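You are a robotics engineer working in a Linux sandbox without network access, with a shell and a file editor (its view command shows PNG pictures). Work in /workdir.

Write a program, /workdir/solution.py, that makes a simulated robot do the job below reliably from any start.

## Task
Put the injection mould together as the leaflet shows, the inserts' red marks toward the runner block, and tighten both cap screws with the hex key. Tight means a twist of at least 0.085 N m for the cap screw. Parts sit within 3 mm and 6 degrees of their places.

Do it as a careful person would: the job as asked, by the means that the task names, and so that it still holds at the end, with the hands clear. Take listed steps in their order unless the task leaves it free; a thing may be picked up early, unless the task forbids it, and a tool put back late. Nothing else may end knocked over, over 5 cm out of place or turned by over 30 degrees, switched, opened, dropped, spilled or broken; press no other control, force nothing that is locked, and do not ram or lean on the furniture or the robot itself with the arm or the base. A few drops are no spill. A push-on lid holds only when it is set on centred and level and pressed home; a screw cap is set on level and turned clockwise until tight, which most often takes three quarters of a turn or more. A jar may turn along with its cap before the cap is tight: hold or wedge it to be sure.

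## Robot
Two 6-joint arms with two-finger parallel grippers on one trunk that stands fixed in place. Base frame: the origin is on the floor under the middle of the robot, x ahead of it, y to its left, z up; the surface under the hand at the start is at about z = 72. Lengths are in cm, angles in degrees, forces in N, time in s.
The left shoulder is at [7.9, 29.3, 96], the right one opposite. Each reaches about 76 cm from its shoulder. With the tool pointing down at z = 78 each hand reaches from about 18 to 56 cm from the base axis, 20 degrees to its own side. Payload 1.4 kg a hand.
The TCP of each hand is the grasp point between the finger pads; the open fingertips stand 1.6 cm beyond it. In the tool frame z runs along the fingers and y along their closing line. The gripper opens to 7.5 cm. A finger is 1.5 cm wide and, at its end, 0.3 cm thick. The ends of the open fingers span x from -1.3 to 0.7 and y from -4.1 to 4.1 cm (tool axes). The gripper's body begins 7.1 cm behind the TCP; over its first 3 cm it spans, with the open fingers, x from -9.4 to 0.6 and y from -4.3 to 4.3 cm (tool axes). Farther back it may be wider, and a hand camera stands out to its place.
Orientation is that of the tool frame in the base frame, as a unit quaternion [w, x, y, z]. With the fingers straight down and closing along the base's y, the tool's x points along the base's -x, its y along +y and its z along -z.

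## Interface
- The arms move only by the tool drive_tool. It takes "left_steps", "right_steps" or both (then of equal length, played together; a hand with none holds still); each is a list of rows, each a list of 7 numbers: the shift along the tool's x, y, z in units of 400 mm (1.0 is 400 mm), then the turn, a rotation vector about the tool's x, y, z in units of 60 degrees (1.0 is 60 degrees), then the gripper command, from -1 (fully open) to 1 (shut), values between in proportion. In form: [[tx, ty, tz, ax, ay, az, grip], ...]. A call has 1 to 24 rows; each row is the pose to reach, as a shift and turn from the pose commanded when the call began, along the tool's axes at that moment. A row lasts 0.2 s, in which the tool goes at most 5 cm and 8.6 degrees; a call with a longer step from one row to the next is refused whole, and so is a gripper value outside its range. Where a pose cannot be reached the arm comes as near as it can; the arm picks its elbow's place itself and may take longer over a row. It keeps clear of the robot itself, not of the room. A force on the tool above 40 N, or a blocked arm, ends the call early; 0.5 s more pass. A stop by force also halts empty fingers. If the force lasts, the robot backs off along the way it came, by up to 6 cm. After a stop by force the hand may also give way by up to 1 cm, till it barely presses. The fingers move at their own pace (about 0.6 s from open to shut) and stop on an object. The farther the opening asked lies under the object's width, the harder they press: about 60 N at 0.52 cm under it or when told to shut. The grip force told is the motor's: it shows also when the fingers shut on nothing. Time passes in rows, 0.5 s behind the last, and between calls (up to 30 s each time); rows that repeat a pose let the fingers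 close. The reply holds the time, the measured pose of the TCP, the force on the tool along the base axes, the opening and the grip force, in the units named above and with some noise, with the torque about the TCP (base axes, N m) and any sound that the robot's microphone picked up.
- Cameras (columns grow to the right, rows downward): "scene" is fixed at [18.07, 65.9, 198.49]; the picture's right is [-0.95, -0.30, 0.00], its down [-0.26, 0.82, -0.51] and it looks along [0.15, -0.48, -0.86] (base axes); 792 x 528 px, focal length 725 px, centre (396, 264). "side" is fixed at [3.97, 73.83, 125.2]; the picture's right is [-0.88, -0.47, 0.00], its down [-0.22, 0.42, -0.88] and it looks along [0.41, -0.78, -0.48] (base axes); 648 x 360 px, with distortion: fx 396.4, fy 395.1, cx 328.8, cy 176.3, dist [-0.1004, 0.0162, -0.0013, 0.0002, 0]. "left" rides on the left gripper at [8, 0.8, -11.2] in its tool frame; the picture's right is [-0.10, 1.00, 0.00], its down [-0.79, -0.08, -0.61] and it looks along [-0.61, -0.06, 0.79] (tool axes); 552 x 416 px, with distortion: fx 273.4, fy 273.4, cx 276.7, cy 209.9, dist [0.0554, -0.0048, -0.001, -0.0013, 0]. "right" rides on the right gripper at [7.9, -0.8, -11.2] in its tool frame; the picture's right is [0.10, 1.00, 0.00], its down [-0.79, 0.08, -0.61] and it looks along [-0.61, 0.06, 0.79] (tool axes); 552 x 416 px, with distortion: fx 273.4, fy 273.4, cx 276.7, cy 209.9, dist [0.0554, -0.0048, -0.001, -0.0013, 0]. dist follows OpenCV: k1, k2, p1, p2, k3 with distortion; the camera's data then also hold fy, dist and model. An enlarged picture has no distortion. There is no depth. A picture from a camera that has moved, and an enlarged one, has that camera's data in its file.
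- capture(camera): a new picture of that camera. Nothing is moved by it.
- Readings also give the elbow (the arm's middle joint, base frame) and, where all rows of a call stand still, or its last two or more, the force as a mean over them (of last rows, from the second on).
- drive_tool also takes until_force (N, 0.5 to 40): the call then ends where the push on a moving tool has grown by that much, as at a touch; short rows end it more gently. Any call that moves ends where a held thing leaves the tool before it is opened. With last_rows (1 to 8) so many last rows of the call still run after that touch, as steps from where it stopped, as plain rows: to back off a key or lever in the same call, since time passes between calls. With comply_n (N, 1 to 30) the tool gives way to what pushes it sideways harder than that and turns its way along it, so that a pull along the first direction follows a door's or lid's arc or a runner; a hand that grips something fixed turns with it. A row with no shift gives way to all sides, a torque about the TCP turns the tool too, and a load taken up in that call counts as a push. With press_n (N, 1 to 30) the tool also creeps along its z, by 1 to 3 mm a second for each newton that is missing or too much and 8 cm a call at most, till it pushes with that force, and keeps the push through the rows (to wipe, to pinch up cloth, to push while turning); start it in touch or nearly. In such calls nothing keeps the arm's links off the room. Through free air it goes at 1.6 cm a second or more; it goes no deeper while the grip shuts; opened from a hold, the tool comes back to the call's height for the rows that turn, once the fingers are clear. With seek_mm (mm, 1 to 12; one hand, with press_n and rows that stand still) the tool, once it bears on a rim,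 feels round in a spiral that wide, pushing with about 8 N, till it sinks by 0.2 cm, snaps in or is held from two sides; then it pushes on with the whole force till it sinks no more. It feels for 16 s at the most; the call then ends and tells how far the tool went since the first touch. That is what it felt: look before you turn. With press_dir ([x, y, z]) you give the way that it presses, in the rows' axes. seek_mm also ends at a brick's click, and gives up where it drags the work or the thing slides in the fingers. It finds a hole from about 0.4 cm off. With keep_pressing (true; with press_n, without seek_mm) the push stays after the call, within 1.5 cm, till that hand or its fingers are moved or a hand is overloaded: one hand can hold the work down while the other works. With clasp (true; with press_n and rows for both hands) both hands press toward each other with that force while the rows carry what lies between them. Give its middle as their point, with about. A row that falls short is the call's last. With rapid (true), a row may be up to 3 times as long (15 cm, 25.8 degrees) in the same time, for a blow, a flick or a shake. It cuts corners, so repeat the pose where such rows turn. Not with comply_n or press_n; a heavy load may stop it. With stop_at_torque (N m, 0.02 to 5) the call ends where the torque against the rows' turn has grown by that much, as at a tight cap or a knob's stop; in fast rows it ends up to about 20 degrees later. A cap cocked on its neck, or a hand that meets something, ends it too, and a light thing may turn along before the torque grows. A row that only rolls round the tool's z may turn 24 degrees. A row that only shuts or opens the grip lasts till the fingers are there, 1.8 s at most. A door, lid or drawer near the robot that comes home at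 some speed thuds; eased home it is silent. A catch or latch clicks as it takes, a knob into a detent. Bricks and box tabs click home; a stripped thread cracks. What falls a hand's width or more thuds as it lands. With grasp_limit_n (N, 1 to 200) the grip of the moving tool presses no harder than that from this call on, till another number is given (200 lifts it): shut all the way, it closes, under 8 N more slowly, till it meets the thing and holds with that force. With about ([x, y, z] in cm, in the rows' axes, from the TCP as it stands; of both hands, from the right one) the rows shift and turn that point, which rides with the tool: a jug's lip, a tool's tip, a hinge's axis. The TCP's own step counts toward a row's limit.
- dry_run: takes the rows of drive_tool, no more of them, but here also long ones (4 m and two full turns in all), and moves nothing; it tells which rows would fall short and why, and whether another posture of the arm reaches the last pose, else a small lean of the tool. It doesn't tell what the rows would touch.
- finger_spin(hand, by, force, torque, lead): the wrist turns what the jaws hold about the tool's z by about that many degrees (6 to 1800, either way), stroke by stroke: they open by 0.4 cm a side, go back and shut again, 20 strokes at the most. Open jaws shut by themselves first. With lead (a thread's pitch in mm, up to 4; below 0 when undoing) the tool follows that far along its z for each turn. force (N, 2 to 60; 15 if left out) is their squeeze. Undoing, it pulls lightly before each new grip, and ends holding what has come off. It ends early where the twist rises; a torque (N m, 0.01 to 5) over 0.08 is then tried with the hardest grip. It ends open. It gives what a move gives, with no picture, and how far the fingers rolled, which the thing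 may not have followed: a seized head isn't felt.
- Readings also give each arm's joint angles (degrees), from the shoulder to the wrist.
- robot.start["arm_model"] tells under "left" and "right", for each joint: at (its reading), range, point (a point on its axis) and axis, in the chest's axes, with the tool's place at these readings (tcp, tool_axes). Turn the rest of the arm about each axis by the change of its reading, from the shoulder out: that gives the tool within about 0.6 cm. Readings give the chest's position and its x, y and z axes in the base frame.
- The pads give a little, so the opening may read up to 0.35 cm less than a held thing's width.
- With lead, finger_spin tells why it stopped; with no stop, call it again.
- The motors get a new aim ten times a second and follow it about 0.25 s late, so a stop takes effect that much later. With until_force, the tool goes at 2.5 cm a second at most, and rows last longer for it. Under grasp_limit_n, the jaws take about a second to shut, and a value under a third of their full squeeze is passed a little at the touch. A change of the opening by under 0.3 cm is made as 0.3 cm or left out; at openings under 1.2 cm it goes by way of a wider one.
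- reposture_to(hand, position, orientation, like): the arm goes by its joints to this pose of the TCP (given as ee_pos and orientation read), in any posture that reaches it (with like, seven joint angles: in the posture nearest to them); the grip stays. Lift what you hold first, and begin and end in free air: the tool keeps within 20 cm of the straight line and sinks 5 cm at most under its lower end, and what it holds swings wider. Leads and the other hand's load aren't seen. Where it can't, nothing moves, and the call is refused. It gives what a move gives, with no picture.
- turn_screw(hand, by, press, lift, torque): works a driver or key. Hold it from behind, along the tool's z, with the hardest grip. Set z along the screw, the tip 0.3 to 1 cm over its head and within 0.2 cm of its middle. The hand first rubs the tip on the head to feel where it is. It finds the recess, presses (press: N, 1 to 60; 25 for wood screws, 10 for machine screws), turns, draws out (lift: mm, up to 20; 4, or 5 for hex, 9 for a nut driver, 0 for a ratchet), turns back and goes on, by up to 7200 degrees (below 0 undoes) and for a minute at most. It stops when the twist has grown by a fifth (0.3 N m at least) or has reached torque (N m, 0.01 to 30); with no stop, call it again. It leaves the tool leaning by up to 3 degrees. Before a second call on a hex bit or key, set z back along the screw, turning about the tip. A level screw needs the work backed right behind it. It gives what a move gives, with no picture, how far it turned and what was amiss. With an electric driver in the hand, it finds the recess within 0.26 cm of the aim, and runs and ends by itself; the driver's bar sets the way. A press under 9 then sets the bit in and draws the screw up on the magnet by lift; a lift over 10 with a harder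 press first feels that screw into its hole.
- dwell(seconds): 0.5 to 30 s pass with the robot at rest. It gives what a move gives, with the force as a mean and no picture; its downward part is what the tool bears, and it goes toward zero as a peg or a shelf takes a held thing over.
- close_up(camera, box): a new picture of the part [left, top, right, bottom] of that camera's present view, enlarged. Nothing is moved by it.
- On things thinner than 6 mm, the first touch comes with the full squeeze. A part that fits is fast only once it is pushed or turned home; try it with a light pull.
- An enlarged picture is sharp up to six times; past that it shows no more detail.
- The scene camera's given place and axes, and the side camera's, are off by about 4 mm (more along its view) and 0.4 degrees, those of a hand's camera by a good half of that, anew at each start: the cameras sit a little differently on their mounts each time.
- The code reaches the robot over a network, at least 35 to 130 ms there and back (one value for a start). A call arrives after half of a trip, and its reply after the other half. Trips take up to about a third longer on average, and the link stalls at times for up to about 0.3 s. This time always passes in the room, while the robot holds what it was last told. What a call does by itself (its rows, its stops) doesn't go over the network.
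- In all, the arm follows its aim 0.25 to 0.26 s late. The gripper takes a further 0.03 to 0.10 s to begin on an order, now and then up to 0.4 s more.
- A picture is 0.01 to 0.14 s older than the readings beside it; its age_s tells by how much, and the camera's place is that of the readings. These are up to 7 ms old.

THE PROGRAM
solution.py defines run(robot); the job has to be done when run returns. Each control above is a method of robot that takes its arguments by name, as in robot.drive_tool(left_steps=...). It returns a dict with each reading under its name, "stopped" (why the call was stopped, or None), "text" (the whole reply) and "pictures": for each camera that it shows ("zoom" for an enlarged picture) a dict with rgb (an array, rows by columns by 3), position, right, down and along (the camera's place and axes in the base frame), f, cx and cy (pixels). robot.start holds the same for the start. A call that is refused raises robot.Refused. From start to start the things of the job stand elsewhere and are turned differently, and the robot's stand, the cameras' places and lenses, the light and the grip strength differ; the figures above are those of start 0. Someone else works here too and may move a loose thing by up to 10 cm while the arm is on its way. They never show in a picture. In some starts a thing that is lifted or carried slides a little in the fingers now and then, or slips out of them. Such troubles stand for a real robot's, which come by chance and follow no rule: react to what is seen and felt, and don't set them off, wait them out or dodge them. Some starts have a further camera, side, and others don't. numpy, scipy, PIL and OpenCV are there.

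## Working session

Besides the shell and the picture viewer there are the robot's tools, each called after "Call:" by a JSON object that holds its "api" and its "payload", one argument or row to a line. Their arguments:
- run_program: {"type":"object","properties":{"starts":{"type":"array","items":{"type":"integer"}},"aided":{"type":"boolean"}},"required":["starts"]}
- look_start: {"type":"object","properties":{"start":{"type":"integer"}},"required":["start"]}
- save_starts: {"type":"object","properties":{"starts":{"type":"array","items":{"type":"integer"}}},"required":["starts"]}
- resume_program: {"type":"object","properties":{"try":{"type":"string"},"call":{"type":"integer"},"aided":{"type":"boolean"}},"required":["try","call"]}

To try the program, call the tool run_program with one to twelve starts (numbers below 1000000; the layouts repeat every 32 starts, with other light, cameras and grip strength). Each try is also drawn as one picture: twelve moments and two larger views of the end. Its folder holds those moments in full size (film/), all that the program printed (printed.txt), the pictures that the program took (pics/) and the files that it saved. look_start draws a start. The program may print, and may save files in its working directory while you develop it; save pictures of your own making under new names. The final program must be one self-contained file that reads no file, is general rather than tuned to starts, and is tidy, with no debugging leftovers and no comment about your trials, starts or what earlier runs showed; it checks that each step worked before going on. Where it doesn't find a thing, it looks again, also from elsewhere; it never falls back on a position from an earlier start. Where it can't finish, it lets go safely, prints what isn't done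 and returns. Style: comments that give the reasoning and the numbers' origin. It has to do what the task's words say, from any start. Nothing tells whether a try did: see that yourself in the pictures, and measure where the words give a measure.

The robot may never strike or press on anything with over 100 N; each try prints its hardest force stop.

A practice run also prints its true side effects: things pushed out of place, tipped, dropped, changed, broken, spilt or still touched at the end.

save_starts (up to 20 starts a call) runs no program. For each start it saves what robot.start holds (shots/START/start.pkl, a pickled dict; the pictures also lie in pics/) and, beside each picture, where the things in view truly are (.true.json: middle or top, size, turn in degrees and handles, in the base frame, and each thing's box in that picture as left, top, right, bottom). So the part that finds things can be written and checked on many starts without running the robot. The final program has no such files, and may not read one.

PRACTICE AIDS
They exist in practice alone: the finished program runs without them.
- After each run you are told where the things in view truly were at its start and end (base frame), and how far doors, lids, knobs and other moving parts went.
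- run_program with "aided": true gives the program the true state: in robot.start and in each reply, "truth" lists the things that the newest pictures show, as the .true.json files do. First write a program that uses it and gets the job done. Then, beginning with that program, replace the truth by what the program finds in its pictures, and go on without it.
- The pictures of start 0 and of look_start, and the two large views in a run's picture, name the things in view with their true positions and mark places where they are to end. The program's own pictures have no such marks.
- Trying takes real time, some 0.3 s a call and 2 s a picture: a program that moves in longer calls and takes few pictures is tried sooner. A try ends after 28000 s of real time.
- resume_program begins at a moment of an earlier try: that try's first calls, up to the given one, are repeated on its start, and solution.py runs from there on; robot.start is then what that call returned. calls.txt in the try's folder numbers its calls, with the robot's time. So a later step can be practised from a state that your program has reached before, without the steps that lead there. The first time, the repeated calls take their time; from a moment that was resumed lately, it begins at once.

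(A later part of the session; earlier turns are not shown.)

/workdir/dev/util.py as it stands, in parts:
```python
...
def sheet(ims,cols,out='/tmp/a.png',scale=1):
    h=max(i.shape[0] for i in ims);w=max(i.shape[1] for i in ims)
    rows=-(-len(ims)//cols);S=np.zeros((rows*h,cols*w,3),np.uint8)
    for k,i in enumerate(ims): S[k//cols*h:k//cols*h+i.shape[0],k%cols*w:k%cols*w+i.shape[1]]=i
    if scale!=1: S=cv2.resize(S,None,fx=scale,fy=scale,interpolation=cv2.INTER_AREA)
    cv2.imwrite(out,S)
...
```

```bash
cd /workdir && cat src/00_head.py src/10_geometry.py src/30_vision.py
```

```text
"""Puts the injection mould together and tightens its two cap screws."""
import itertools

import cv2
import numpy as np
from scipy.spatial import ConvexHull
from scipy.spatial.transform import Rotation
# ---------------------------------------------------------------- geometry
# Lengths are in cm and angles in degrees. A pose is a 4 x 4 matrix; a twist
# is a shift and a rotation vector, six numbers.

RAD = np.pi / 180
X, Y, Z = np.eye(3)
DOWN = np.diag([-1.0, 1.0, -1.0])   # fingers down, camera toward the robot


def norm(v):
    return float(np.linalg.norm(v))


def unit(v):
    v = np.asarray(v, float)
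    return v / (np.linalg.norm(v, axis=-1, keepdims=True) + 1e-12)


def rot(vector):
    return cv2.Rodrigues(np.asarray(vector, float) * RAD)[0]


def rotvec(R):
    skew = np.array([R[2, 1] - R[1, 2], R[0, 2] - R[2, 0], R[1, 0] - R[0, 1]]) / 2
    angle = np.arctan2(norm(skew), (np.trace(R) - 1) / 2)
    return unit(skew) * angle / RAD if angle < 3 else Rotation.from_matrix(R).as_rotvec() / RAD


def pose(R=None, p=(0, 0, 0)):
    T = np.eye(4)
    T[:3, 3] = p
    if R is not None:
        T[:3, :3] = R
    return T


def shift(*p):
    return pose(None, p if len(p) == 3 else p[0])


def turn(vector):
    return pose(rot(vector))


def inv(T):
    return pose(T[:3, :3].T, -T[:3, :3].T @ T[:3, 3])


def at(T, points):
    return np.asarray(points, float) @ T[:3, :3].T + T[:3, 3]


def from_twist(v):
    return pose(rot(v[3:]), v[:3])


def twist(T):
    return np.r_[T[:3, 3], rotvec(T[:3, :3])]


def angle_between(a, b):
    return float(np.arctan2(norm(np.cross(a, b)), np.dot(a, b)) / RAD)


def swing(a, b):
    """The least rotation that takes direction a to direction b."""
    axis = np.cross(a, b)
    if norm(axis) < 1e-9:
        axis = np.cross(a, X if abs(a[0]) < 0.9 else Y)
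    return rot(unit(axis) * angle_between(a, b))


def turn_about(point, R):
    return pose(R, point - R @ point)


def heading(v):
    return float(np.arctan2(v[1], v[0]) / RAD)


def wrap(angle, period=360):
    return (angle + period / 2) % period - period / 2


def weights(*sigmas):
    return np.diag(1 / np.array(sigmas, float) ** 2)


def circle(radius, z=0.0, centre=(0, 0), n=12):
    a = np.arange(n) * 2 * np.pi / n
    return np.c_[centre[0] + radius * np.cos(a), centre[1] + radius * np.sin(a), np.full(n, z)]


class Solid:
    """A convex body, kept as its faces (outward normal, offset) and a ball that holds it."""

    def __init__(self, corners):
        self.corners = np.asarray(corners, float)
        self.faces = np.unique(ConvexHull(self.corners).equations.round(5), axis=0)
        self.centre = (self.corners.min(0) + self.corners.max(0)) / 2
        self.radius = np.linalg.norm(self.corners - self.centre, axis=1).max()

    def clearance(self, points):
        """Distance of each point from the body (too small off its edges), below 0 inside."""
        return (points @ self.faces[:, :3].T + self.faces[:, 3]).max(-1)

    def hides(self, points, eye, margin):
        a = points @ self.faces[:, :3].T + self.faces[:, 3] - margin
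        b = self.faces[:, :3] @ eye + self.faces[:, 3] - margin
        t = a / np.where(np.abs(a - b) < 1e-9, 1e-9, a - b)
        enter = np.where((a > 0) & (b <= 0), t, 0).max(1)
        leave = np.where((a <= 0) & (b > 0), t, 1).min(1)
        return (enter < leave) & ~((a > 0) & (b > 0)).any(1)


def box(x, y, z):
    return Solid(list(itertools.product(x, y, z)))


class Shape:
    """What a camera can see of a thing: sample points along its edges, the sides
    of its round parts, and the solids that hide other things or are in a hand's way.

    An edge point has a tangent, an outward direction, and a shade: 1 where the
    inner side is known to be the darker, -1 the lighter, 0 where light decides.
    """

    def __init__(self):
        self.edges = np.zeros((0, 11))
        self.rods = []
        self.solids = []

    def add(self, points, tangents, outward, shade, step):
        n = len(points)
        self.edges = np.r_[self.edges, np.c_[points, np.broadcast_to(tangents, (n, 3)),
                                             np.broadcast_to(outward, (n, 3)),
                                             np.full(n, shade), np.full(n, step)]]
        return self

    def line(self, a, b, outward, shade=0):
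        a, b = np.asarray(a, float), np.asarray(b, float)
        n = max(2, int(norm(b - a) / 0.07))
        points = a + np.outer((np.arange(n) + 1) / (n + 1), b - a)
        return self.add(points, unit(b - a), outward, shade, norm(b - a) / n)

    def outline(self, corners, shade=0):
        corners = np.asarray(corners, float)
        for a, b in zip(corners, np.roll(corners, -1, 0)):
            away, along = (a + b) / 2 - corners.mean(0), unit(b - a)
            self.line(a, b, unit(away - along * (away @ along)), shade)
        return self

    def rectangle(self, x, y, z, shade=0):
        return self.outline([(x[0], y[0], z), (x[1], y[0], z), (x[1], y[1], z), (x[0], y[1], z)], shade)

    def rim(self, radius, z, centre=(0, 0), shade=1):
        n = int(np.clip(radius * 110, 24, 120))
        outward = circle(1.0, n=n)
        return self.add(circle(radius, z, centre, n), np.cross(Z, outward), outward, shade,
                        2 * np.pi * radius / n)

    def block(self, x, y, z, all_edges=False, solid=True, shade=0):
        self.rectangle(x, y, z[1], shade)
        if all_edges:
            self.rectangle(x, y, z[0])
            for a, b in itertools.product(x, y):
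                self.line((a, b, z[0]), (a, b, z[1]), unit([a - np.mean(x), b - np.mean(y), 0]))
        if solid:
            self.solids.append(box(x, y, z))
        return self

    def rod(self, radius, a, b, shade=0, solid=True):
        a, b = np.asarray(a, float), np.asarray(b, float)
        self.rods.append((radius, a, b, shade))
        if solid:
            section = circle(radius) @ swing(Z, unit(b - a)).T
            self.solids.append(Solid(np.r_[section + a, section + b]))
        return self

    def seen_from(self, eye):
        """All edge points, with the outlines that the round parts show to this eye."""
        sides = Shape()
        for radius, a, b, shade in self.rods:
            axis = unit(b - a)
            toward = eye - a - axis * ((eye - a) @ axis)
            c = radius / max(norm(toward), radius * 1.01)
            for side in (-1, 1):
                outward = c * unit(toward) + side * np.sqrt(1 - c * c) * np.cross(axis, unit(toward))
                sides.line(a + radius * outward, b + radius * outward, outward, shade)
        return np.r_[self.edges, sides.edges]


class Body:
    """A shape at a pose. In a fit, `firm` (6 x 6, inverse variances of a twist in
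    the body's own axes) ties it to the pose it began with; None keeps it in place."""

    def __init__(self, shape, T, firm=None, margin=0.08):
        self.shape, self.T, self.firm, self.margin = shape, T, firm, margin
        self.seen = 0          # edge points that were in view in the last fit
        self.match = 0.0       # the share of them that lay on an edge of the picture
        self.covariance = None
# ---------------------------------------------------------------- fitting shapes to a picture

class View:
    """A picture with its lens and the camera's pose T (x right, y down, z along the view)."""

    def __init__(self, picture, T=None):
        self.rgb = np.ascontiguousarray(picture["rgb"])
        self.height, self.width = self.rgb.shape[:2]
        self.f = np.array([picture["f"], picture.get("fy", picture["f"])], float)
        self.centre = np.array([picture["cx"], picture["cy"]], float) - 0.5   # to pixel indices
        self.dist = np.array(picture.get("dist", [0] * 5), float)
        self.T = given_pose(picture) if T is None else T
        self.smooth = cv2.GaussianBlur(self.rgb.astype(np.float32), (0, 0), 0.7)
        grey = self.rgb[::2].mean(2, dtype=np.float32)
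        self.grain = 0.3 + 0.6 * float(np.median(np.abs(grey[:, 2:] - grey[:, :-2])))
        self.hiders = []       # bodies that ride with the camera, posed in its axes

    def pixels(self, local):
        x, y = (local[:, :2] / np.maximum(local[:, 2:], 0.5)).T
        k1, k2, p1, p2, _ = self.dist
        r2 = x * x + y * y
        gain = 1 + np.minimum(r2, 3) * (k1 + k2 * np.minimum(r2, 3))
        return np.c_[x * gain + 2 * p1 * x * y + p2 * (r2 + 2 * x * x),
                     y * gain + p1 * (r2 + 2 * y * y) + 2 * p2 * x * y] * self.f + self.centre

    def project(self, points):
        return self.pixels(at(inv(self.T), np.atleast_2d(points)))

    def inside(self, uv, border=0):
        return ((uv > border) & (uv < np.array([self.width, self.height]) - 1 - border)).all(-1)

    def rays(self, uv):
        K = np.array([[self.f[0], 0, self.centre[0]], [0, self.f[1], self.centre[1]], [0, 0, 1]])
        flat = cv2.undistortPoints(np.asarray(uv, float).reshape(-1, 1, 2), K, self.dist).reshape(-1, 2)
        return unit(np.c_[flat, np.ones(len(flat))] @ self.T[:3, :3].T)

    def on_level(self, uv, z):
        """Where the rays through these pixels meet the level z."""
        rays = self.rays(uv)
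        return self.T[:3, 3] + rays * ((z - self.T[2, 3]) / np.minimum(rays[:, 2], -0.02))[:, None]

    def scale(self, point):
        """Pixels per cm at a point."""
        return self.f[0] / max(at(inv(self.T), point)[2], 1.0)

    def hidden(self, points, bodies, own=None):
        """Which points are hidden behind bodies, or behind what rides with the camera."""
        hidden = np.zeros(len(points), bool)
        placed = [(b, b.T) for b in bodies] + [(b, self.T @ b.T) for b in self.hiders]
        rays = unit(points - self.T[:3, 3])
        for body, T in placed:
            margin = -0.025 if body is own else body.margin
            back = inv(T)
            for solid in body.shape.solids:
                centre = at(T, solid.centre) - self.T[:3, 3]
                near = ~hidden & (centre @ centre - (rays @ centre) ** 2 < (solid.radius + abs(margin)) ** 2)
                if near.any():
                    hidden[near] = solid.hides(at(back, points[near]), at(back, self.T[:3, 3]), margin)
        return hidden

    def sample(self, uv, image=None):
        uv = uv.astype(np.float32)
        return cv2.remap(self.smooth if image is None else image, uv[..., 0], uv[..., 1],
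                         cv2.INTER_LINEAR, borderMode=cv2.BORDER_REPLICATE)


def given_pose(picture):
    axes = np.array([picture["right"], picture["down"], picture["along"]], float).T
    u, _, vt = np.linalg.svd(axes)
    return pose(u @ vt, picture["position"])


class Outline:
    """The edge points of one body that a view shows, some four pixels apart."""

    def __init__(self, view, body, others, most=450):
        self.view, self.body = view, body
        self.edges = body.shape.seen_from(at(inv(body.T), view.T[:3, 3]))
        self.locate()
        keep = view.inside(self.uv, 3) & (self.local[:, 2] > 1)
        spacing = max(4.0, self.length[keep].sum() / (1.5 * most))
        travelled = np.floor(np.cumsum(np.where(keep, np.minimum(self.length, spacing), 0)) / spacing)
        keep &= np.diff(travelled, prepend=-1) > 0
        self.edges = self.edges[keep]
        if len(self.edges):
            self.edges = self.edges[~view.hidden(at(body.T, self.edges[:, :3]), [body] + others, body)]
        self.locate()

    def locate(self):
        view, E = self.view, self.edges
        self.T = inv(view.T) @ self.body.T
        self.local = at(self.T, E[:, :3])
        self.uv = view.pixels(self.local)
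        along = (view.pixels(self.local + 0.01 * E[:, 3:6] @ self.T[:3, :3].T) - self.uv) * 100
        out = view.pixels(self.local + 0.01 * E[:, 6:9] @ self.T[:3, :3].T) - self.uv
        self.length = np.linalg.norm(along, axis=1) * E[:, 10]
        self.along = unit(along)
        self.normal = np.c_[self.along[:, 1], -self.along[:, 0]]
        self.normal *= np.where((self.normal * out).sum(1) < 0, -1, 1)[:, None]

    def search(self, reach):
        """Finds the picture's edges across each point, to a fraction of a pixel."""
        self.locate()
        steps = np.arange(-reach - 2, reach + 3)
        grid = self.uv[:, None] + steps[:, None] * self.normal[:, None]
        profile = sum(self.view.sample(grid + k * self.along[:, None]) for k in (-1.3, 0, 1.3)) / 3
        slope = (profile[:, 2:] - profile[:, :-2]) / 2
        size = np.sqrt((slope ** 2).mean(2))
        left, mid, right = size[:, :-2], size[:, 1:-1], size[:, 2:]
        self.offsets = steps[2:-2] + 0.5 * (left - right) / np.minimum(left - 2 * mid + right, -1e-6)
        # Shadows and reflections change slowly; a true edge stands out of the grain
        # and is a few per cent of the brightness at least.
        floor = 0.8 * self.view.grain + 0.012 * profile[:, 2:-2].mean(2)
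        self.strength = np.where((mid >= left) & (mid > right), np.clip(1 - floor / (mid + 1e-6), 0, 1), 0)
        self.strength *= np.where(slope[:, 1:-1].sum(2) * self.edges[:, 9:10] < 0, 0.1, 1)
        self.origin, self.direction = self.uv, self.normal

    def residuals(self, width):
        """Distance (pixels) of each point to its likeliest edge, and the trust in it."""
        self.T = inv(self.view.T) @ self.body.T
        self.local = at(self.T, self.edges[:, :3])
        moved = ((self.view.pixels(self.local) - self.origin) * self.direction).sum(1)
        gaps = self.offsets - moved[:, None]
        trust = self.strength / (1 + (gaps / width) ** 2) ** 2
        best = (np.arange(len(gaps)), trust.argmax(1))
        return gaps[best], trust[best]

    def slopes(self):
        """How a twist of the camera, and one of the body, moves each point across its edge."""
        x, y, z = self.local.T
        nx, ny = (self.direction * self.view.f).T
        g = np.c_[nx / z, ny / z, -(nx * x + ny * y) / z ** 2]
        own = g @ self.T[:3, :3]
        return -np.c_[g, np.cross(self.local, g) * RAD], np.c_[own, np.cross(self.edges[:, :3], own) * RAD]


def edge_response(view, level):
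    """The picture's slopes at 1 / level of its size, each cut to a length of about one."""
    small = cv2.resize(view.smooth, None, fx=1 / level, fy=1 / level, interpolation=cv2.INTER_AREA)
    small = cv2.GaussianBlur(np.log(small + 25), (0, 0), 0.8)
    gx, gy = (cv2.Sobel(small, cv2.CV_32F, *d, scale=1 / 8) for d in ((1, 0), (0, 1)))
    channel = (gx * gx + gy * gy).argmax(2)[..., None]
    g = np.dstack([np.take_along_axis(d, channel, 2) for d in (gx, gy)])
    return g / (np.linalg.norm(g, axis=2, keepdims=True) + 0.03)


def best_shift(view, outlines, reach, response=None):
    """The shift in the picture, up to reach pixels, that lays the outlines best on
    its edges, and the mean response there."""
    level = int(np.clip(round(reach / 12), 1, 4))
    response = edge_response(view, level) if response is None else response
    every = max(1, sum(len(o.uv) for o in outlines) // 250)
    uv, normal, shade = (np.concatenate(v)[::every] for v in zip(*[(o.uv, o.normal, o.edges[:, 9]) for o in outlines]))
    if len(uv) < 6:
        return np.zeros(2), 0.0
    n = int(reach / level) + 1
    padded = np.pad(response, ((n + 1, n + 1), (n + 1, n + 1), (0, 0)))
    total = np.zeros((2 * n + 1, 2 * n + 1), np.float32)
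    for (u, v), direction, sign in zip(np.round((uv + 0.5) / level + 0.5).astype(int), normal.astype(np.float32), shade):
        across = padded[v:v + 2 * n + 1, u:u + 2 * n + 1] @ direction
        total += (np.abs(across) if sign == 0 else np.maximum(across * sign, 0)) ** 2
    grid = np.arange(-n, n + 1)
    v, u = np.unravel_index((total * (1 - 0.12 * np.add.outer(grid ** 2, grid ** 2) / n ** 2)).argmax(), total.shape)
    return np.array([u - n, v - n], float) * level, float(total[v, u]) / len(uv)


def fit(view, bodies, camera=None, others=(), reach=8):
    """Moves the camera (tied by `camera`, as a body is by `firm`) and the bodies till
    their edges lie on the picture's. Returns what the picture alone says of the
    camera's pose, as inverse variances. Others only hide things."""
    free = [b for b in bodies if b.firm is not None]
    movers, ties = [view] + free, [weights(*[1e-4] * 6) if camera is None else camera] + [b.firm for b in free]
    began = [m.T for m in movers]
    for distance in [d for d in (reach, reach // 2) if d > 4] + [4, 3]:
        if distance in (reach, 4):
            outlines = [Outline(view, b, [o for o in list(bodies) + list(others) if o is not b]) for b in bodies]
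            outlines = [o for o in outlines if len(o.edges)]
        for outline in outlines:
            outline.search(distance)
        for width in np.geomspace(0.7 * distance, max(0.8, 0.25 * distance), 4):
            H, g = np.zeros((6 * len(movers),) * 2), np.zeros(6 * len(movers))
            for outline in outlines:
                gaps, trust = outline.residuals(width)
                by_camera, by_body = outline.slopes()
                J, index = by_camera, np.arange(6)
                if outline.body.firm is not None:
                    J, index = np.c_[J, by_body], np.r_[index, index + 6 * movers.index(outline.body)]
                # Neighbours along an edge err together: each counts as a pixel off.
                trusted = J.T * trust / max(1.0, 0.5 * width) ** 2
                H[np.ix_(index, index)] += trusted @ J
                g[index] += trusted @ gaps
            for k, (mover, tie) in enumerate(zip(movers, ties)):
                part = slice(6 * k, 6 * k + 6)
                H[part, part] += tie
                g[part] -= tie @ twist(inv(began[k]) @ mover.T)
            for mover, step in zip(movers, np.linalg.solve(H, g).reshape(-1, 6)):
                mover.T = mover.T @ from_twist(step)
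    covariance = np.linalg.inv(H)
    for body in bodies:
        body.seen, body.match = 0, 0.0
    for outline in outlines:
        gaps, trust = outline.residuals(3.0)
        outline.good = (np.abs(gaps) < 1.3) & (trust > 0.25)
        outline.body.seen, outline.body.match = len(gaps), float(outline.good.mean())
    for k, body in enumerate(free, 1):
        body.covariance = covariance[6 * k:6 * k + 6, 6 * k:6 * k + 6]
    view.outlines = outlines
    return np.linalg.inv(covariance[:6, :6]) - ties[0]
```

```bash
cd /workdir && cat dev/lib.py dev/util.py dev/par.py dev/kin.py dev/exp.py solution.py
```

```text
# dev: load the source parts as one module
import glob,sys,pickle,json,time
sys.path.insert(0,'/workdir/dev')
for _f in sorted(glob.glob('/workdir/src/*.py')):
    exec(compile(open(_f).read(),_f,'exec'),globals())
from util import sheet,plot,origin,truth,start
np.set_printoptions(precision=2,suppress=True,linewidth=170)
def draw(view,outlines=None,k=1,gamma=0.8):
    im=(255*(view.rgb[:,:,::-1]/255.)**gamma).astype(np.uint8).copy()
    if k!=1: im=cv2.resize(im,None,fx=k,fy=k,interpolation=cv2.INTER_CUBIC)
    for o in (outlines if outlines is not None else getattr(view,'outlines',[])):
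        o.locate();good=getattr(o,'good',np.ones(len(o.uv),bool))
        for p,g in zip(o.uv,good): cv2.circle(im,tuple(np.round(((p+.5)*k-.5)*16).astype(int)),14,(0,255,255) if g else (0,0,255),-1,cv2.LINE_AA,4)
    return im
def rectify(view,T,z,x,y,res=60):
    xs=np.arange(x[0],x[1],1/res);ys=np.arange(y[0],y[1],1/res)
    P=np.stack(np.meshgrid(xs,ys),-1).reshape(-1,2);P=np.c_[P,np.full(len(P),z)]
    uv=view.project(at(T,P)).reshape(len(ys),len(xs),2).astype(np.float32)
    im=cv2.remap(view.rgb[:,:,::-1].copy(),uv[...,0],uv[...,1],cv2.INTER_CUBIC)
    for a in range(int(np.ceil(x[0])),int(x[1])+1):
        for b in range(int(np.ceil(y[0])),int(y[1])+1):
            p=(int(round((a-x[0])*res)),int(round((b-y[0])*res)));cv2.drawMarker(im,p,(0,0,255) if a and b else (255,0,0),cv2.MARKER_CROSS,5)
    return im
import json,glob,pickle,numpy as np,cv2
def start(i): return pickle.load(open(f'/workdir/shots/{i}/start.pkl','rb'))
def truth(i):
    seen={}
    for f in glob.glob(f'/workdir/shots/{i}/pics/*.true.json'):
        for t in json.load(open(f))['things']: seen[(t['name'],tuple(t['centre']))]=t
    return list(seen.values())
def origin(i):
    b=[t for t in truth(i) if t['name']=='brass sprue pin'][0]['centre']
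    return np.array([b[0]-2.0,b[1]-25.1,0])   # nominal bolster centre
def Kof(p): return np.array([[p['f'],0,p['cx']],[0,p.get('fy',p['f']),p['cy']],[0,0,1.]])
def Rof(p): return np.array([p['right'],p['down'],p['along']],float)
def ray(p,uv):
    n=cv2.undistortPoints(np.float64(uv).reshape(-1,1,2),Kof(p),np.array(p.get('dist',[0.]*5),float)).reshape(-1,2)
    d=np.c_[n,np.ones(len(n))]@Rof(p); return d/np.linalg.norm(d,axis=1)[:,None]
def proj(p,X):
    c=(np.atleast_2d(X)-np.array(p['position']))@Rof(p).T
    return cv2.projectPoints(c,np.zeros(3),np.zeros(3),Kof(p),np.array(p.get('dist',[0.]*5),float))[0].reshape(-1,2)
def tri(rays):
    A=np.zeros((3,3));b=np.zeros(3)
    for o,d in rays:
        M=np.eye(3)-np.outer(d,d);A+=M;b+=M@o
    x=np.linalg.solve(A,b)
    return x,[round(float(np.linalg.norm(np.cross(x-o,d))),2) for o,d in rays]
def loadpic(path):
    p=json.load(open(path.replace('.png','.json'))); p['rgb']=cv2.imread(path)[:,:,::-1]; return p
def sheet(ims,cols,out='/tmp/a.png',scale=1):
    h=max(i.shape[0] for i in ims);w=max(i.shape[1] for i in ims)
    rows=-(-len(ims)//cols);S=np.zeros((rows*h,cols*w,3),np.uint8)
    for k,i in enumerate(ims): S[k//cols*h:k//cols*h+i.shape[0],k%cols*w:k%cols*w+i.shape[1]]=i
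    if scale!=1: S=cv2.resize(S,None,fx=scale,fy=scale,interpolation=cv2.INTER_AREA)
    cv2.imwrite(out,S)
COL=[(200,0,0),(0,0,220),(0,150,0),(0,140,255),(160,0,160),(120,120,0),(0,0,0),(128,128,128)]
def plot(series,title='',w=520,h=330,dots=True):
    im=np.full((h,w,3),255,np.uint8)
    X=np.concatenate([np.asarray(s[0],float) for s in series]);Y=np.concatenate([np.asarray(s[1],float) for s in series])
    x0,x1,y0,y1=X.min(),X.max()+1e-9,Y.min(),Y.max()+1e-9
    f=lambda x,y:(int(45+(x-x0)/(x1-x0)*(w-55)),int(h-22-(y-y0)/(y1-y0)*(h-42)))
    def ticks(a,b):
        s=10**np.floor(np.log10((b-a)/3));s*=[m for m in(1,2,5,10) if (b-a)/(s*m)<8][0];return np.arange(np.ceil(a/s)*s,b,s)
    for t in ticks(x0,x1): cv2.line(im,f(t,y0),f(t,y1),(225,)*3);cv2.putText(im,'%g'%round(t,4),(f(t,y0)[0]-8,h-6),0,0.38,(0,0,0))
    for t in ticks(y0,y1): cv2.line(im,f(x0,t),f(x1,t),(225,)*3);cv2.putText(im,'%g'%round(t,4),(2,f(x0,t)[1]+4),0,0.38,(0,0,0))
    for k,s in enumerate(series):
        P=[f(x,y) for x,y in zip(s[0],s[1])]
        if len(s)<3: cv2.polylines(im,[np.array(P)],False,COL[k%8],1,cv2.LINE_AA)
        if dots: [cv2.circle(im,p,2,COL[k%8],-1) for p in P]
    cv2.putText(im,title,(50,13),0,0.45,(0,0,0));return im
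from lib import *
from scipy.optimize import least_squares
def parfit(views,T0s,make,P,firm=None,cam=None,rounds=4,first=50,names=None):
    """views: list of View; T0s: body pose per view; make(P)->Shape; each view's body pose is free"""
    P=dict(P);names=names or list(P);Ts=list(T0s)
    for it in range(rounds):
        sh=make(P);rows=[]
        for i,v in enumerate(views):
            b=Body(sh,Ts[i],weights(2,2,2,4,4,4) if firm is None else firm)
            if it==0 and first:
                d,sc=best_shift(v,[Outline(v,b,[])],first);b.T=shift(v.T[:3,:2]@d/v.scale(b.T[:3,3]))@b.T
            fit(v,[b],None,reach=14 if it==0 else 6);Ts[i]=b.T
            o=v.outlines[0];o.search(8 if it<2 else 3);gaps,tr=o.residuals(4 if it<2 else 1.2);_,Jb=o.slopes()
            eye=at(inv(b.T),v.T[:3,3]);E0=sh.seen_from(eye)
            idx=np.array([np.abs(E0[:,:3]-e[:3]).sum(1).argmin() for e in o.edges]);Jp=[]
            for n in names:
                Q=dict(P);Q[n]+=1e-5;E1=make(Q).seen_from(eye)
                if len(E1)!=len(E0): Q[n]-=2e-5;E1=make(Q).seen_from(eye);sg=-1
                else: sg=1
                Jp.append(((E1[idx,:3]-E0[idx,:3])*sg/1e-5*Jb[:,:3]).sum(1))
            rows.append((np.array(Jp).T,Jb,gaps,tr,b))
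        H=np.eye(len(names))*1.;g=np.zeros(len(names))
        for Jp,Jb,gaps,tr,b in rows:
            A=(Jb.T*tr)@Jb+b.firm;Bm=(Jp.T*tr)@Jb;H+=(Jp.T*tr)@Jp-Bm@np.linalg.solve(A,Bm.T);g+=(Jp.T*tr)@gaps-Bm@np.linalg.solve(A,(Jb.T*tr)@gaps)
        d=np.linalg.solve(H,g);sd=np.sqrt(np.diag(np.linalg.inv(H)))
        for n,x in zip(names,d): P[n]+=x
    print({n:'%.3f+-%.3f'%(P[n],s) for n,s in zip(names,sd)},[round(r[4].match,2) for r in rows])
    return P,Ts
def logs(run,tag):
    out=[]
    for f in sorted(glob.glob(f'/workdir/runs/{run}_start*/log.pkl')):
        s=int(f.split('start')[1].split('/')[0]);out+=[(s,View(l[2]),l) for l in pickle.load(open(f,'rb')) if l[0]==tag]
    return out
def tpose(s,name,k=0):
    t=sorted([t for t in truth(s) if t['name']==name],key=lambda t:t['centre'][0])[k]
    return pose(rot(t['yaw']*Z),np.array(t['centre'])-[0,0,t['size'][2]/2])
import numpy as np
from scipy.spatial.transform import Rotation as Rot
def q2R(q): return Rot.from_quat([q[1],q[2],q[3],q[0]]).as_matrix()
def R2q(R):
    q=Rot.from_matrix(R).as_quat(); return [float(q[3]),float(q[0]),float(q[1]),float(q[2])]
DOWN=np.diag([-1.,1,-1])
def Rx(a): c,s=np.cos(np.radians(a)),np.sin(np.radians(a)); return np.array([[1,0,0],[0,c,-s],[0,s,c]])
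def Ry(a): c,s=np.cos(np.radians(a)),np.sin(np.radians(a)); return np.array([[c,0,s],[0,1,0],[-s,0,c]])
def Rz(a): c,s=np.cos(np.radians(a)),np.sin(np.radians(a)); return np.array([[c,-s,0],[s,c,0],[0,0,1]])
def pose(R=None,p=(0,0,0)):
    T=np.eye(4); T[:3,3]=p
    if R is not None: T[:3,:3]=R
    return T
def inv(T): return pose(T[:3,:3].T,-T[:3,:3].T@T[:3,3])
SIDE={'left':1,'right':-1}
def toa(h,J):
    s=SIDE[h]; return np.array([-s*J[0],J[1],J[3],J[4],s*(J[5]-90),s*J[6]],float)
def toJ(h,a):
    s=SIDE[h]; return [float(x) for x in(-s*a[0],a[1],0,a[2],a[3],90+s*a[4],s*a[5])]
def frames(h,a):
    T0=pose(Rz(a[0]),(6,30*SIDE[h],96))
    T1=T0@pose(Ry(a[1]),(2,0,0))
    T2=T1@pose(Ry(a[2]-90),(0,0,26.4))
    T3=T2@pose(Ry(a[3]-90),(24.5,0,6))
    T4=T3@pose(Rx(a[4]),(0,0,-7.4))
    T5=T4@pose(Rz(a[5]))
    return T0,T1,T2,T3,T4,T5,T5@pose(DOWN,(-4.4,0,-16.63))
def fk(h,a): return frames(h,a)[-1]
def jac(h,a):
    F=frames(h,a);p=F[-1][:3,3];J=np.zeros((6,6))
    for j,k in enumerate((2,1,1,1,0,2)):
        w=F[j][:3,k];J[:3,j]=np.cross(w,p-F[j][:3,3]);J[3:,j]=w
    return J
def ik(h,T):
    R=T[:3,:3];W=T[:3,3]-4.4*R[:,0]-16.63*R[:,2]-np.array([6,30*SIDE[h],96])
    a0=np.degrees(np.arctan2(W[1],W[0]));M=Rz(-a0)@R@DOWN
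    a4=np.degrees(np.arcsin(-M[1,2]));ph=np.degrees(np.arctan2(M[0,2],M[2,2]));a5=np.degrees(np.arctan2(M[1,0],M[1,1]))
    x=np.hypot(W[0],W[1])-2+7.4*np.sin(np.radians(ph));z=W[2]+7.4*np.cos(np.radians(ph))
    L1,L2=26.4,np.hypot(24.5,6);c=(x*x+z*z-L1*L1-L2*L2)/(2*L1*L2)
    if abs(c)>1: return None
    b=np.arccos(c);a1=np.degrees(np.arctan2(x,z)-np.arctan2(L2*np.sin(b),L1+L2*c));a2=np.degrees(b+np.arctan2(6,24.5))
    return np.array([a0,a1,a2,ph+180-a1-a2,a4,a5])
def row(Tc,T,g):
    D=inv(Tc)@T
    return [float(x) for x in np.r_[D[:3,3]/40,np.degrees(Rot.from_matrix(D[:3,:3]).as_rotvec())/60,g]]
def meas(r,h): return pose(q2R(r[h+'_orientation']),r[h+'_ee_pos'])
def measq(r,h):
    # joints from the 0.1 degree readings, refined by the finer TCP reading
    a=toa(h,r[h+'_joint angles']);J=jac(h,a)[:3]*np.pi/180
    e=np.array(r[h+'_ee_pos'])-np.array(r['chest position'])+[0,0,96]-fk(h,a)[:3,3]
    return a+0.03**2*J.T@np.linalg.solve(0.03**2*J@J.T+0.015**2*np.eye(3),e)
from kin import *
import pickle
LO=np.array([-148,-88,2,-88,-88,-118.]);HI=np.array([148,118,175,88,88,118.])
def ok(q,m=3): return q is not None and np.all(q>LO+m) and np.all(q<HI-m)
CAM={h:pose(np.array([[-0.1*s,0.995,0],[-0.79,-0.08*s,-0.61],[-0.61,-0.06*s,0.79]]).T,(7.95,0.8*s,-11.2)) for h,s in SIDE.items()}
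class X:
    def __init__(s,robot):
        s.R=robot;s.r=robot.start;s.T={};s.g={h:-1 for h in SIDE};s.log=[]
        for h in SIDE:
            s.T[h]=meas(s.r,h)
            s.r=robot.reposture_to(hand=h,position=s.T[h][:3,3].tolist(),orientation=R2q(s.T[h][:3,:3]))
    def play(s,h,Ts,**kw):
        for i in range(0,len(Ts),24):
            c=Ts[i:i+24];s.r=s.R.drive_tool(**{h+'_steps':[row(s.T[h],T,s.g[h]) for T in c]},**kw);s.T[h]=c[-1]
            if s.r['stopped']:
                print('STOP',s.r['stopped']);s.T[h]=meas(s.r,h);return False
        return True
    def go(s,h,T,hold=1):
        q1=ik(h,T)
        if not ok(q1): print('unreachable',h,T[:3,3],q1);return False
        q0=ik(h,s.T[h]);n=1
        while True:
            Ts=[fk(h,q0+(q1-q0)*i/n) for i in range(n+1)]
            if all(np.linalg.norm(a[:3,3]-b[:3,3])<4 and Rot.from_matrix(a[:3,:3].T@b[:3,:3]).magnitude()<np.radians(8) for a,b in zip(Ts,Ts[1:])):break
            n+=1
        return s.play(h,Ts[1:]+[Ts[-1]]*hold)
    def pic(s,tag,cam,box=None):
        r=s.R.capture(camera=cam) if box is None else s.R.close_up(camera=cam,box=[int(b) for b in box])
        p=list(r['pictures'].values())[0];s.log.append((tag,cam,p,s.r));return p
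    def save(s): pickle.dump(s.log,open('log.pkl','wb'))
def view(h,target,dist,tilt,yaw):
    """tool pose whose camera looks at target from dist, the aim 12 degrees off the optical axis, clear of the fingers"""
    R=Rz(yaw)@Ry(tilt)@DOWN
    d=R@np.array([-np.sin(np.radians(22)),-0.04*SIDE[h],np.cos(np.radians(22))])
    return pose(R,np.array(target)-dist*d-R@CAM[h][:3,3])
import sys; sys.path.insert(0,'/workdir/dev')
from exp import *
from util import proj
np.set_printoptions(precision=2,suppress=True,linewidth=150)
def run(robot):
    tr=robot.start['truth'];get=lambda n:[np.array(t['centre']) for t in tr if t['name']==n]
    O=get('brass sprue pin')[0]*[1,1,0]-[2,25.1,0]
    x=X(robot)
    def zoomon(tag,cam,P,k,p0):
        u,v=proj(p0,P)[0];H,W=p0['rgb'].shape[:2];w,h=W/k/2,H/k/2
        u=np.clip(u,w,W-w);v=np.clip(v,h,H-h)
        return x.pic(tag,cam,[u-w,v-h,u+w,v+h])
    def look(h,name,P,dist,tilt,yaw,k):
        T=view(h,P,dist,tilt,yaw)
        if not ok(ik(h,T)): print('no',name,dist,tilt,yaw);return
        x.go(h,pose(None,(0,0,4))@x.T[h],0)
        if not x.go(h,T,3): return
        p=x.pic(name,h);zoomon(name+'z',h,P,k,p)
    x.go('left',pose(Rz(-20)@DOWN,(24,32,90)))
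    for tilt,yaw in((0,0),(20,0),(-20,0),(0,60),(0,-50),(-10,100)):
        look('right','bolster',O+[0,0,75.6],24,tilt,yaw,1.6)
    for tilt,yaw in((0,0),(-20,0),(-20,-70),(-25,80)):
        look('right','key',O+[-1,-28,74.5],21,tilt,yaw,3)
    for tilt,yaw in((0,0),(-25,0),(-10,70)):
        look('right','bush',get('sprue bush')[0],21,tilt,yaw,5)
        look('right','plate',get('mould plate')[0],23,tilt,yaw,1.6)
    look('right','ring',get('locating ring')[0],21,-10,0,4)
    look('right','screw',get('cap screw')[0],21,-10,0,5)
    look('right','screw',get('cap screw')[0],21,-10,60,5)
    sc=robot.start['pictures']['scene'];P=np.array([38,-22,92.]);d=sc['position']-P;d/=np.linalg.norm(d)
    x.go('right',pose(DOWN,P))
    z=np.array([0,0,-1.]);z-=d*(z@d);z/=np.linalg.norm(z)
    for nm,R in(('hy',np.c_[np.cross(d,z),d,z]),('hy2',np.c_[np.cross(-d,z),-d,z]),('hx',np.c_[-d,np.cross(z,-d),z])):
        if x.go('right',pose(R,P),3):
            for g in((-1,1) if nm!='hy2' else (-1,)):
                x.g['right']=g;x.play('right',[x.T['right']]*5)
                zoomon(nm,'scene',P-10*R[:,2],2.2,sc);zoomon(nm+'z','scene',P-2*R[:,2],6,sc)
            x.g['right']=-1
    x.go('right',pose(DOWN,P))
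    for g in (1,0.8,0.3,-0.5,-1):
        x.g['right']=g;x.play('right',[x.T['right']]*5);x.pic('fing%g'%g,'right');x.pic('fingz%g'%g,'right',[207,130,345,234])
    x.go('right',pose(DOWN,(28,-35,92)))
    x.go('left',pose(Rz(-40)@DOWN,(28,20,88)))
    for n,k in(('cavity insert',4),('runner block',4),('core pin',6),('brass sprue pin',4),('guide pillar',3)):
        P=sorted(get(n),key=lambda p:p[0])[0]
        for tilt,yaw in((10,-30),(-20,-60)): look('left',n,P,21,tilt,yaw,k)
    x.save()
```

View /workdir/start0/pics/000_scene.png

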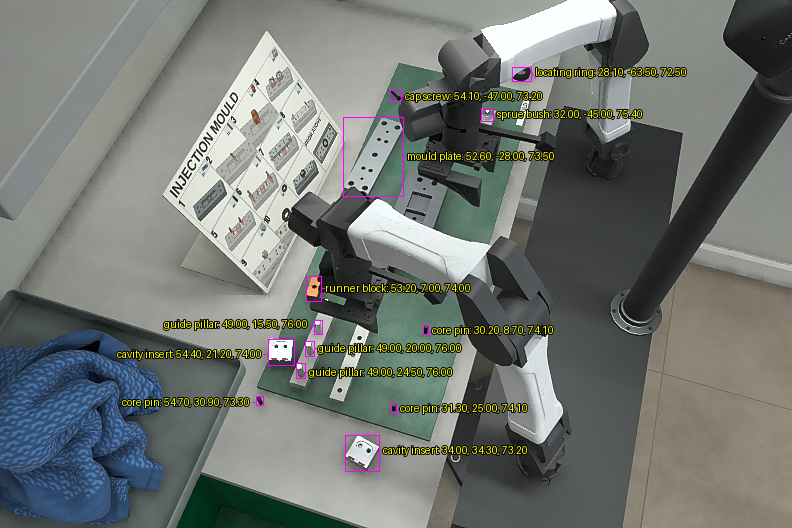

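View /workdir/start0/pics/000_side.png

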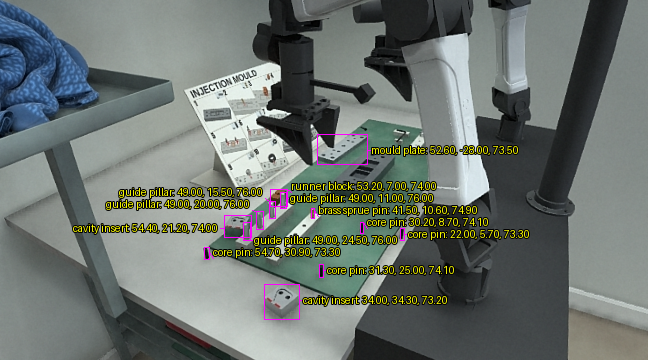

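```bash
cd /workdir && cat dev/m1.py dev/m2.py dev/m3.py dev/m4.py; ls runs/009_start10 runs/009_start10/pics | head -30; cat shots/0/pics/000_scene.true.json | head -c 1500
```

```text
from lib import *
ims=[]
for s in (10,20):
    log=pickle.load(open(f'/workdir/runs/009_start{s}/log.pkl','rb'))
    O=origin(s)
    for l in [l for l in log if l[0]=='bolsterz'][:2]:
        v=View(l[2]);b=Body(Shape().block((-11.5,11.5),(-4.5,4.5),(0,2.8)),pose(rot(90*Z),O+[0,0,72.8]))
        for sx in(-1,1):
            for sy in (-1,1): b.shape.rim(0.7,2.8,(9*sx,1.7*sy))
        T0=v.T
        d,sc=best_shift(v,[Outline(v,b,[])],60);v.T=v.T@turn(np.array([d[1],-d[0],0])/v.f[0]/RAD)
        b.shape=Shape().block((-11.5,11.5),(-4.5,4.5),(0,2.8))
        fit(v,[b],weights(1,1,1,3,3,3),reach=14);print(d,sc,b.match,twist(inv(T0)@v.T))
        ims.append(rectify(v,b.T,2.8,(-12,12),(-5,5),38))
sheet(ims,2)
from par import *
ims=[]
def bol(P):
    s=Shape().block((-11.5,11.5),(-4.5,4.5),(0,2.8),solid=False)
    for sx in(-1,1):
        for sy in (-1,1): s.rim(P['rp'],2.8,(P['px']*sx,P['py']*sy))
        s.rim(P['rs'],2.8,(P['sx']*sx,0)).rectangle(sorted((sx*P['a'],sx*P['b'])),(-P['w'],P['w']),2.8,1)
    s.rectangle((-P['c'],P['c']),(-P['w'],P['w']),2.8,1).rim(P['rb'],P['fl'])
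    return s
L=logs('009','bolsterz')
P,Ts=parfit([l[1] for l in L],[pose(rot(90*Z),origin(l[0])+[0,0,72.8]) for l in L],bol,dict(rp=.62,px=9,py=1.6,rs=.3,sx=7,a=1.47,b=5.72,w=2.12,c=1.12,rb=.42,fl=1.6))
ims.append(draw(L[0][1]))
def pl(P):
    s=Shape().block((-10.5,10.5),(-2.8,2.8),(0,1.4))
    for sx in(-1,1):
        for sy in (-1,1): s.rim(P['rp'],1.4,(P['px']*sx,P['py']*sy)).rim(P['rc'],1.4,(P['cx']*sx,P['cy']*sy))
        s.rim(P['rs'],1.4,(P['sx']*sx,0))
    return s.rim(P['rb'],1.4)
L=logs('009','platez')
P,Ts=parfit([l[1] for l in L],[tpose(l[0],'mould plate') for l in L],pl,dict(rp=.65,px=9,py=1.6,rs=.33,sx=7,rc=.48,cx=4.4,cy=.8,rb=.6),first=80)
ims.append(draw(L[1][1]))
sheet(ims,2)
ims=[]
for n,k in(('cavity insert',4.2),('runner block',2.2)):
  for s,v,l in logs('009',n+'z'):
    b=Body(Shape().block((-k/2,k/2),(-2.1,2.1),(0,2.4),True),tpose(s,n),weights(2,2,2,4,4,4))
    d,sc=best_shift(v,[Outline(v,b,[])],160);b.T=shift(v.T[:3,:2]@d/v.scale(b.T[:3,3]))@b.T
    fit(v,[b],reach=20);print(n,b.match);ims.append(rectify(v,b.T,2.4,(-2.5,2.5),(-2.5,2.5),80))
sheet(ims,4,'/tmp/b.png')
from par import *
ims=[]
def run(L,Tf,mk,P,first=60,show=(0,),**k):
    P,Ts=parfit([l[1] for l in L],[Tf(l[0]) for l in L],mk,P,first=first,rounds=6,**k)
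    for i in show: ims.append(draw(L[i][1]))
    return P,Ts
# right rack + key rests + mat, in the nominal frame (origin: bolster centre on the mat), bolster fixed as reference
def bol(s):
    s.block((-4.5,4.5),(-11.5,11.5),(0,2.8))
    for a in(-1,1):
        for b in(-1,1): s.rim(.615,2.8,(1.6*a,9*b))
        s.rim(.3,2.8,(0,7*a))
    return s
def right(P):
    s=bol(Shape())
    s.block((P['x0'],P['x1']),(P['y0'],P['y1']),(0,P['h']),True).rim(P['r'],P['h'],(P['hx'],P['hy1'])).rim(P['r'],P['h'],(P['hx'],P['hy2']))
    s.block((P['ax0'],P['ax1']),(P['ay0'],P['ay1']),(0,P['ah']),True).block((P['bx0'],P['bx1']),(P['by0'],P['by1']),(0,P['ah']),True)
    s.rod(.27,(P['kx'],P['ky0']+.6,P['kz']),(P['kx'],P['ky1'],P['kz']),1).rod(.27,(P['kx']+.6,P['ky0'],P['kz']),(P['kx1'],P['ky0'],P['kz']),1)
    s.line((P['kx']-.2,P['ky1'],P['kz']+.15),(P['kx']+.2,P['ky1'],P['kz']+.15),Y,1).line((P['kx1'],P['ky0']-.2,P['kz']+.15),(P['kx1'],P['ky0']+.2,P['kz']+.15),X,1)
    s.rim(P['br'],4.0,(-7.5,-30.5),0).rim(P['bi'],4.0,(-7.5,-30.5),0)
    return s
L=logs('009','key')+logs('009','bush')
# first guess from a rectified view
s,v,l=L[4];b=Body(bol(Shape()),shift(origin(s)+[0,0,72.8]));d,sc=best_shift(v,[Outline(v,b,[])],40);v.T=v.T@turn(np.array([d[1],-d[0],0])/v.f[0]/RAD);fit(v,[b],weights(1,1,1,3,3,3),reach=12)
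out=[rectify(v,b.T,z,(-12,8),(-36,-10),30) for z in(1.3,2.4)]
L2=logs('009','brass sprue pin')+logs('009','guide pillar')
s,v,l=L2[2];print(s)
b=Body(bol(Shape()),shift(origin(s)+[0,0,72.8]));d,sc=best_shift(v,[Outline(v,b,[])],40);v.T=v.T@turn(np.array([d[1],-d[0],0])/v.f[0]/RAD);fit(v,[b],weights(1,1,1,3,3,3),reach=12)
out+=[rectify(v,b.T,z,(-4,14),(19,45),30) for z in(1.6,)]
sheet(out,3)
from par import *
def station(P):
    s=Shape()
    s.block((-4.5,4.5),(-11.5,11.5),(0,2.8))
    for a in(-1,1):
        for b in(-1,1): s.rim(.615,2.8,(1.6*a,9*b))
        s.rim(.3,2.8,(0,7*a))
    s.block((P['x0'],P['x1']),(P['y0'],P['y1']),(0,P['h']),True).rim(P['r'],P['h'],(P['hx'],P['hy1'])).rim(P['r'],P['h'],(P['hx'],P['hy2']))
    s.block((P['ax0'],P['ax1']),(P['ay0'],P['ay1']),(0,P['ah']),True).block((P['bx0'],P['bx1']),(P['by0'],P['by1']),(0,P['ah']),True)
    s.rod(P['kr'],(P['kx'],P['ky0']+.8,P['kz']),(P['kx'],P['ky1'],P['kz']),1).rod(P['kr'],(P['kx']+.8,P['ky0'],P['kz']),(P['kx1'],P['ky0'],P['kz']),1)
    s.line((P['kx']-.2,P['ky1'],P['kz']),(P['kx']+.2,P['ky1'],P['kz']),Y,1).line((P['kx1'],P['ky0']-.2,P['kz']),(P['kx1'],P['ky0']+.2,P['kz']),X,1)
    s.rod(1.3,(-7.5,-30.5,2.5),(-7.5,-30.5,3.85))
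    s.block((P['cx0'],P['cx1']),(P['cy0'],P['cy1']),(0,P['ch']),True)
    for k in range(4): s.rim(P['cr'],P['ch'],(P['chx'],P['chy']+P['cs']*k));s.rod(.6,(9.5,25.5+4.5*k,2.6),(9.5,25.5+4.5*k,5.9))
    s.block((P['px0'],P['px1']),(P['py0'],P['py1']),(0,P['ph']),True)
    s.rectangle((P['mx0'],P['mx1']),(P['my0'],P['my1']),0)
    return s
P=dict(x0=-9.1,x1=-5.9,y0=-32.6,y1=-20.3,h=2.4,r=.35,hx=-7.5,hy1=-25.9,hy2=-22,ax0=-1.7,ax1=3.3,ay0=-34.4,ay1=-32.4,ah=1.2,bx0=-1.7,bx1=.7,by0=-26.9,by1=-25.9,kr=.27,kx=-.6,ky0=-33.4,ky1=-24.1,kx1=2.6,kz=1.45,
 cx0=.7,cx1=3.3,cy0=23.3,cy1=41.3,ch=1.6,cr=.45,chx=2,chy=28.7,cs=3.6,px0=8,px1=11,py0=23.7,py1=40.8,ph=2.6,mx0=-16.2,mx1=16.2,my0=-43,my1=43)
S=[2,3,9,10,12,13,14,20,22,23,24,25,26,28]
V=[View(start(s)['pictures']['scene']) for s in S];T=[shift(origin(s)+[0,0,72.8]) for s in S]
import __main__
Outline.__init__.__defaults__=(1500,)
P,Ts=parfit(V,T,station,P,first=0,rounds=5,firm=weights(1,1,1,1,1,1))
L=logs('009','key')+logs('009','bush')+logs('009','brass sprue pin')+logs('009','bolster')[:3]
P,Ts=parfit(V+[l[1] for l in L],Ts+[shift(origin(l[0])+[0,0,72.8]) for l in L],station,P,first=25,rounds=5,firm=weights(3,3,3,4,4,4))
sheet([draw(V[0],k=2)],1)
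runs/009_start10:
calls.txt
film
film.png
log.pkl
pics
printed.txt
solution.py

runs/009_start10/pics:
000_left.json
000_left.png
000_right.json
000_right.png
000_scene.json
000_scene.png
000_side.json
000_side.png
006_right.json
006_right.png
007_zoom.json
007_zoom.png
010_right.json
010_right.png
011_zoom.json
011_zoom.png
015_right.json
015_right.png
016_zoom.json
016_zoom.png
{"time_s": 0.0, "things": [{"name": "guide pillar", "centre": [49.0, 24.5, 76.0], "size": [1.2, 1.2, 5.6], "yaw": -90.0, "tilt": 0, "foot_top_z": [73.2, 78.8], "box": [296, 363, 305, 378]}, {"name": "guide pillar", "centre": [49.0, 20.0, 76.0], "size": [1.2, 1.2, 5.6], "yaw": -90.0, "tilt": 0, "foot_top_z": [73.2, 78.8], "box": [305, 341, 314, 356]}, {"name": "guide pillar", "centre": [49.0, 15.5, 76.0], "size": [1.2, 1.2, 5.6], "yaw": -90.0, "tilt": 0, "foot_top_z": [73.2, 78.8], "box": [314, 320, 322, 334]}, {"name": "guide pillar", "centre": [49.0, 11.0, 76.0], "size": [1.2, 1.2, 5.6], "yaw": -90.0, "tilt": 0, "foot_top_z": [73.2, 78.8]}, {"name": "brass sprue pin", "centre": [41.5, 10.6, 74.9], "size": [0.8, 0.8, 3.4], "yaw": -90.0, "tilt": 0, "foot_top_z": [73.2, 76.6]}, {"name": "runner block", "centre": [53.2, 7.0, 74.0], "size": [2.2, 4.2, 2.4], "yaw": -175.0, "tilt": 0, "foot_top_z": [72.8, 75.2], "box": [306, 276, 321, 301]}, {"name": "cavity insert", "centre": [34.0, 34.3, 73.2], "size": [4.2, 4.2, 2.4], "yaw": -102.0, "tilt": 0, "foot_top_z": [72.0, 74.4], "box": [345, 435, 379, 471]}, {"name": "cavity insert", "centre": [54.4, 21.2, 74.0], "size": [4.2, 4.2, 2.4], "yaw": -73.0, "tilt": 0, "foot_top_z": [72.8, 75.2], "box": [268, 339, 294, 365]}, {"name": "core pin", "centre": [30.2, 8.7, 74.1], "size": [0.8, 0.8, 2.6], "yaw": 115.0, "tilt": 0, "foot_top_z": [72.8, 75.4], "box": [423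, 325, 428, 334]}, {"name": "core pin", "centre": [54.7, 30.9, 73.3], "size": [0.8
```

```bash
cd /workdir/dev && cat > /tmp/v.py <<'E'
from par import *
log=pickle.load(open('/workdir/runs/009_start10/log.pkl','rb'))
print([l[0] for l in log])
def g(tag,k=0): return [l for l in log if l[0]==tag][k][2]['rgb'][:,:,::-1]
sheet([g('bolster'),g('bolster',3),g('key'),g('fing1'),g('fing0.3'),g('fing-1'),g('core pin'),g('guide pillar'),g('cavity insert')],3)
sheet([g('bolsterz'),g('bushz'),g('ringz'),g('screwz'),g('fingz1'),g('fingz0.8'),g('core pinz'),g('keyz'),g('runner blockz')],3,'/tmp/b.png')
E
PYTHONPATH=. python3 /tmp/v.py
```

```text
Traceback (most recent call last):
  File "/tmp/v.py", line 1, in <module>
    from par import *
  File "/workdir/dev/par.py", line 1, in <module>
    from lib import *
  File "/workdir/dev/lib.py", line 5, in <module>
    exec(compile(open(_f).read(),_f,'exec'),globals())
    ~~~~^^^^^^^^^^^^^^^^^^^^^^^^^^^^^^^^^^^^^^^^^^^^^^
  File "/workdir/src/00_head.py", line 4, in <module>
    import cv2
ModuleNotFoundError: No module named 'cv2'
```

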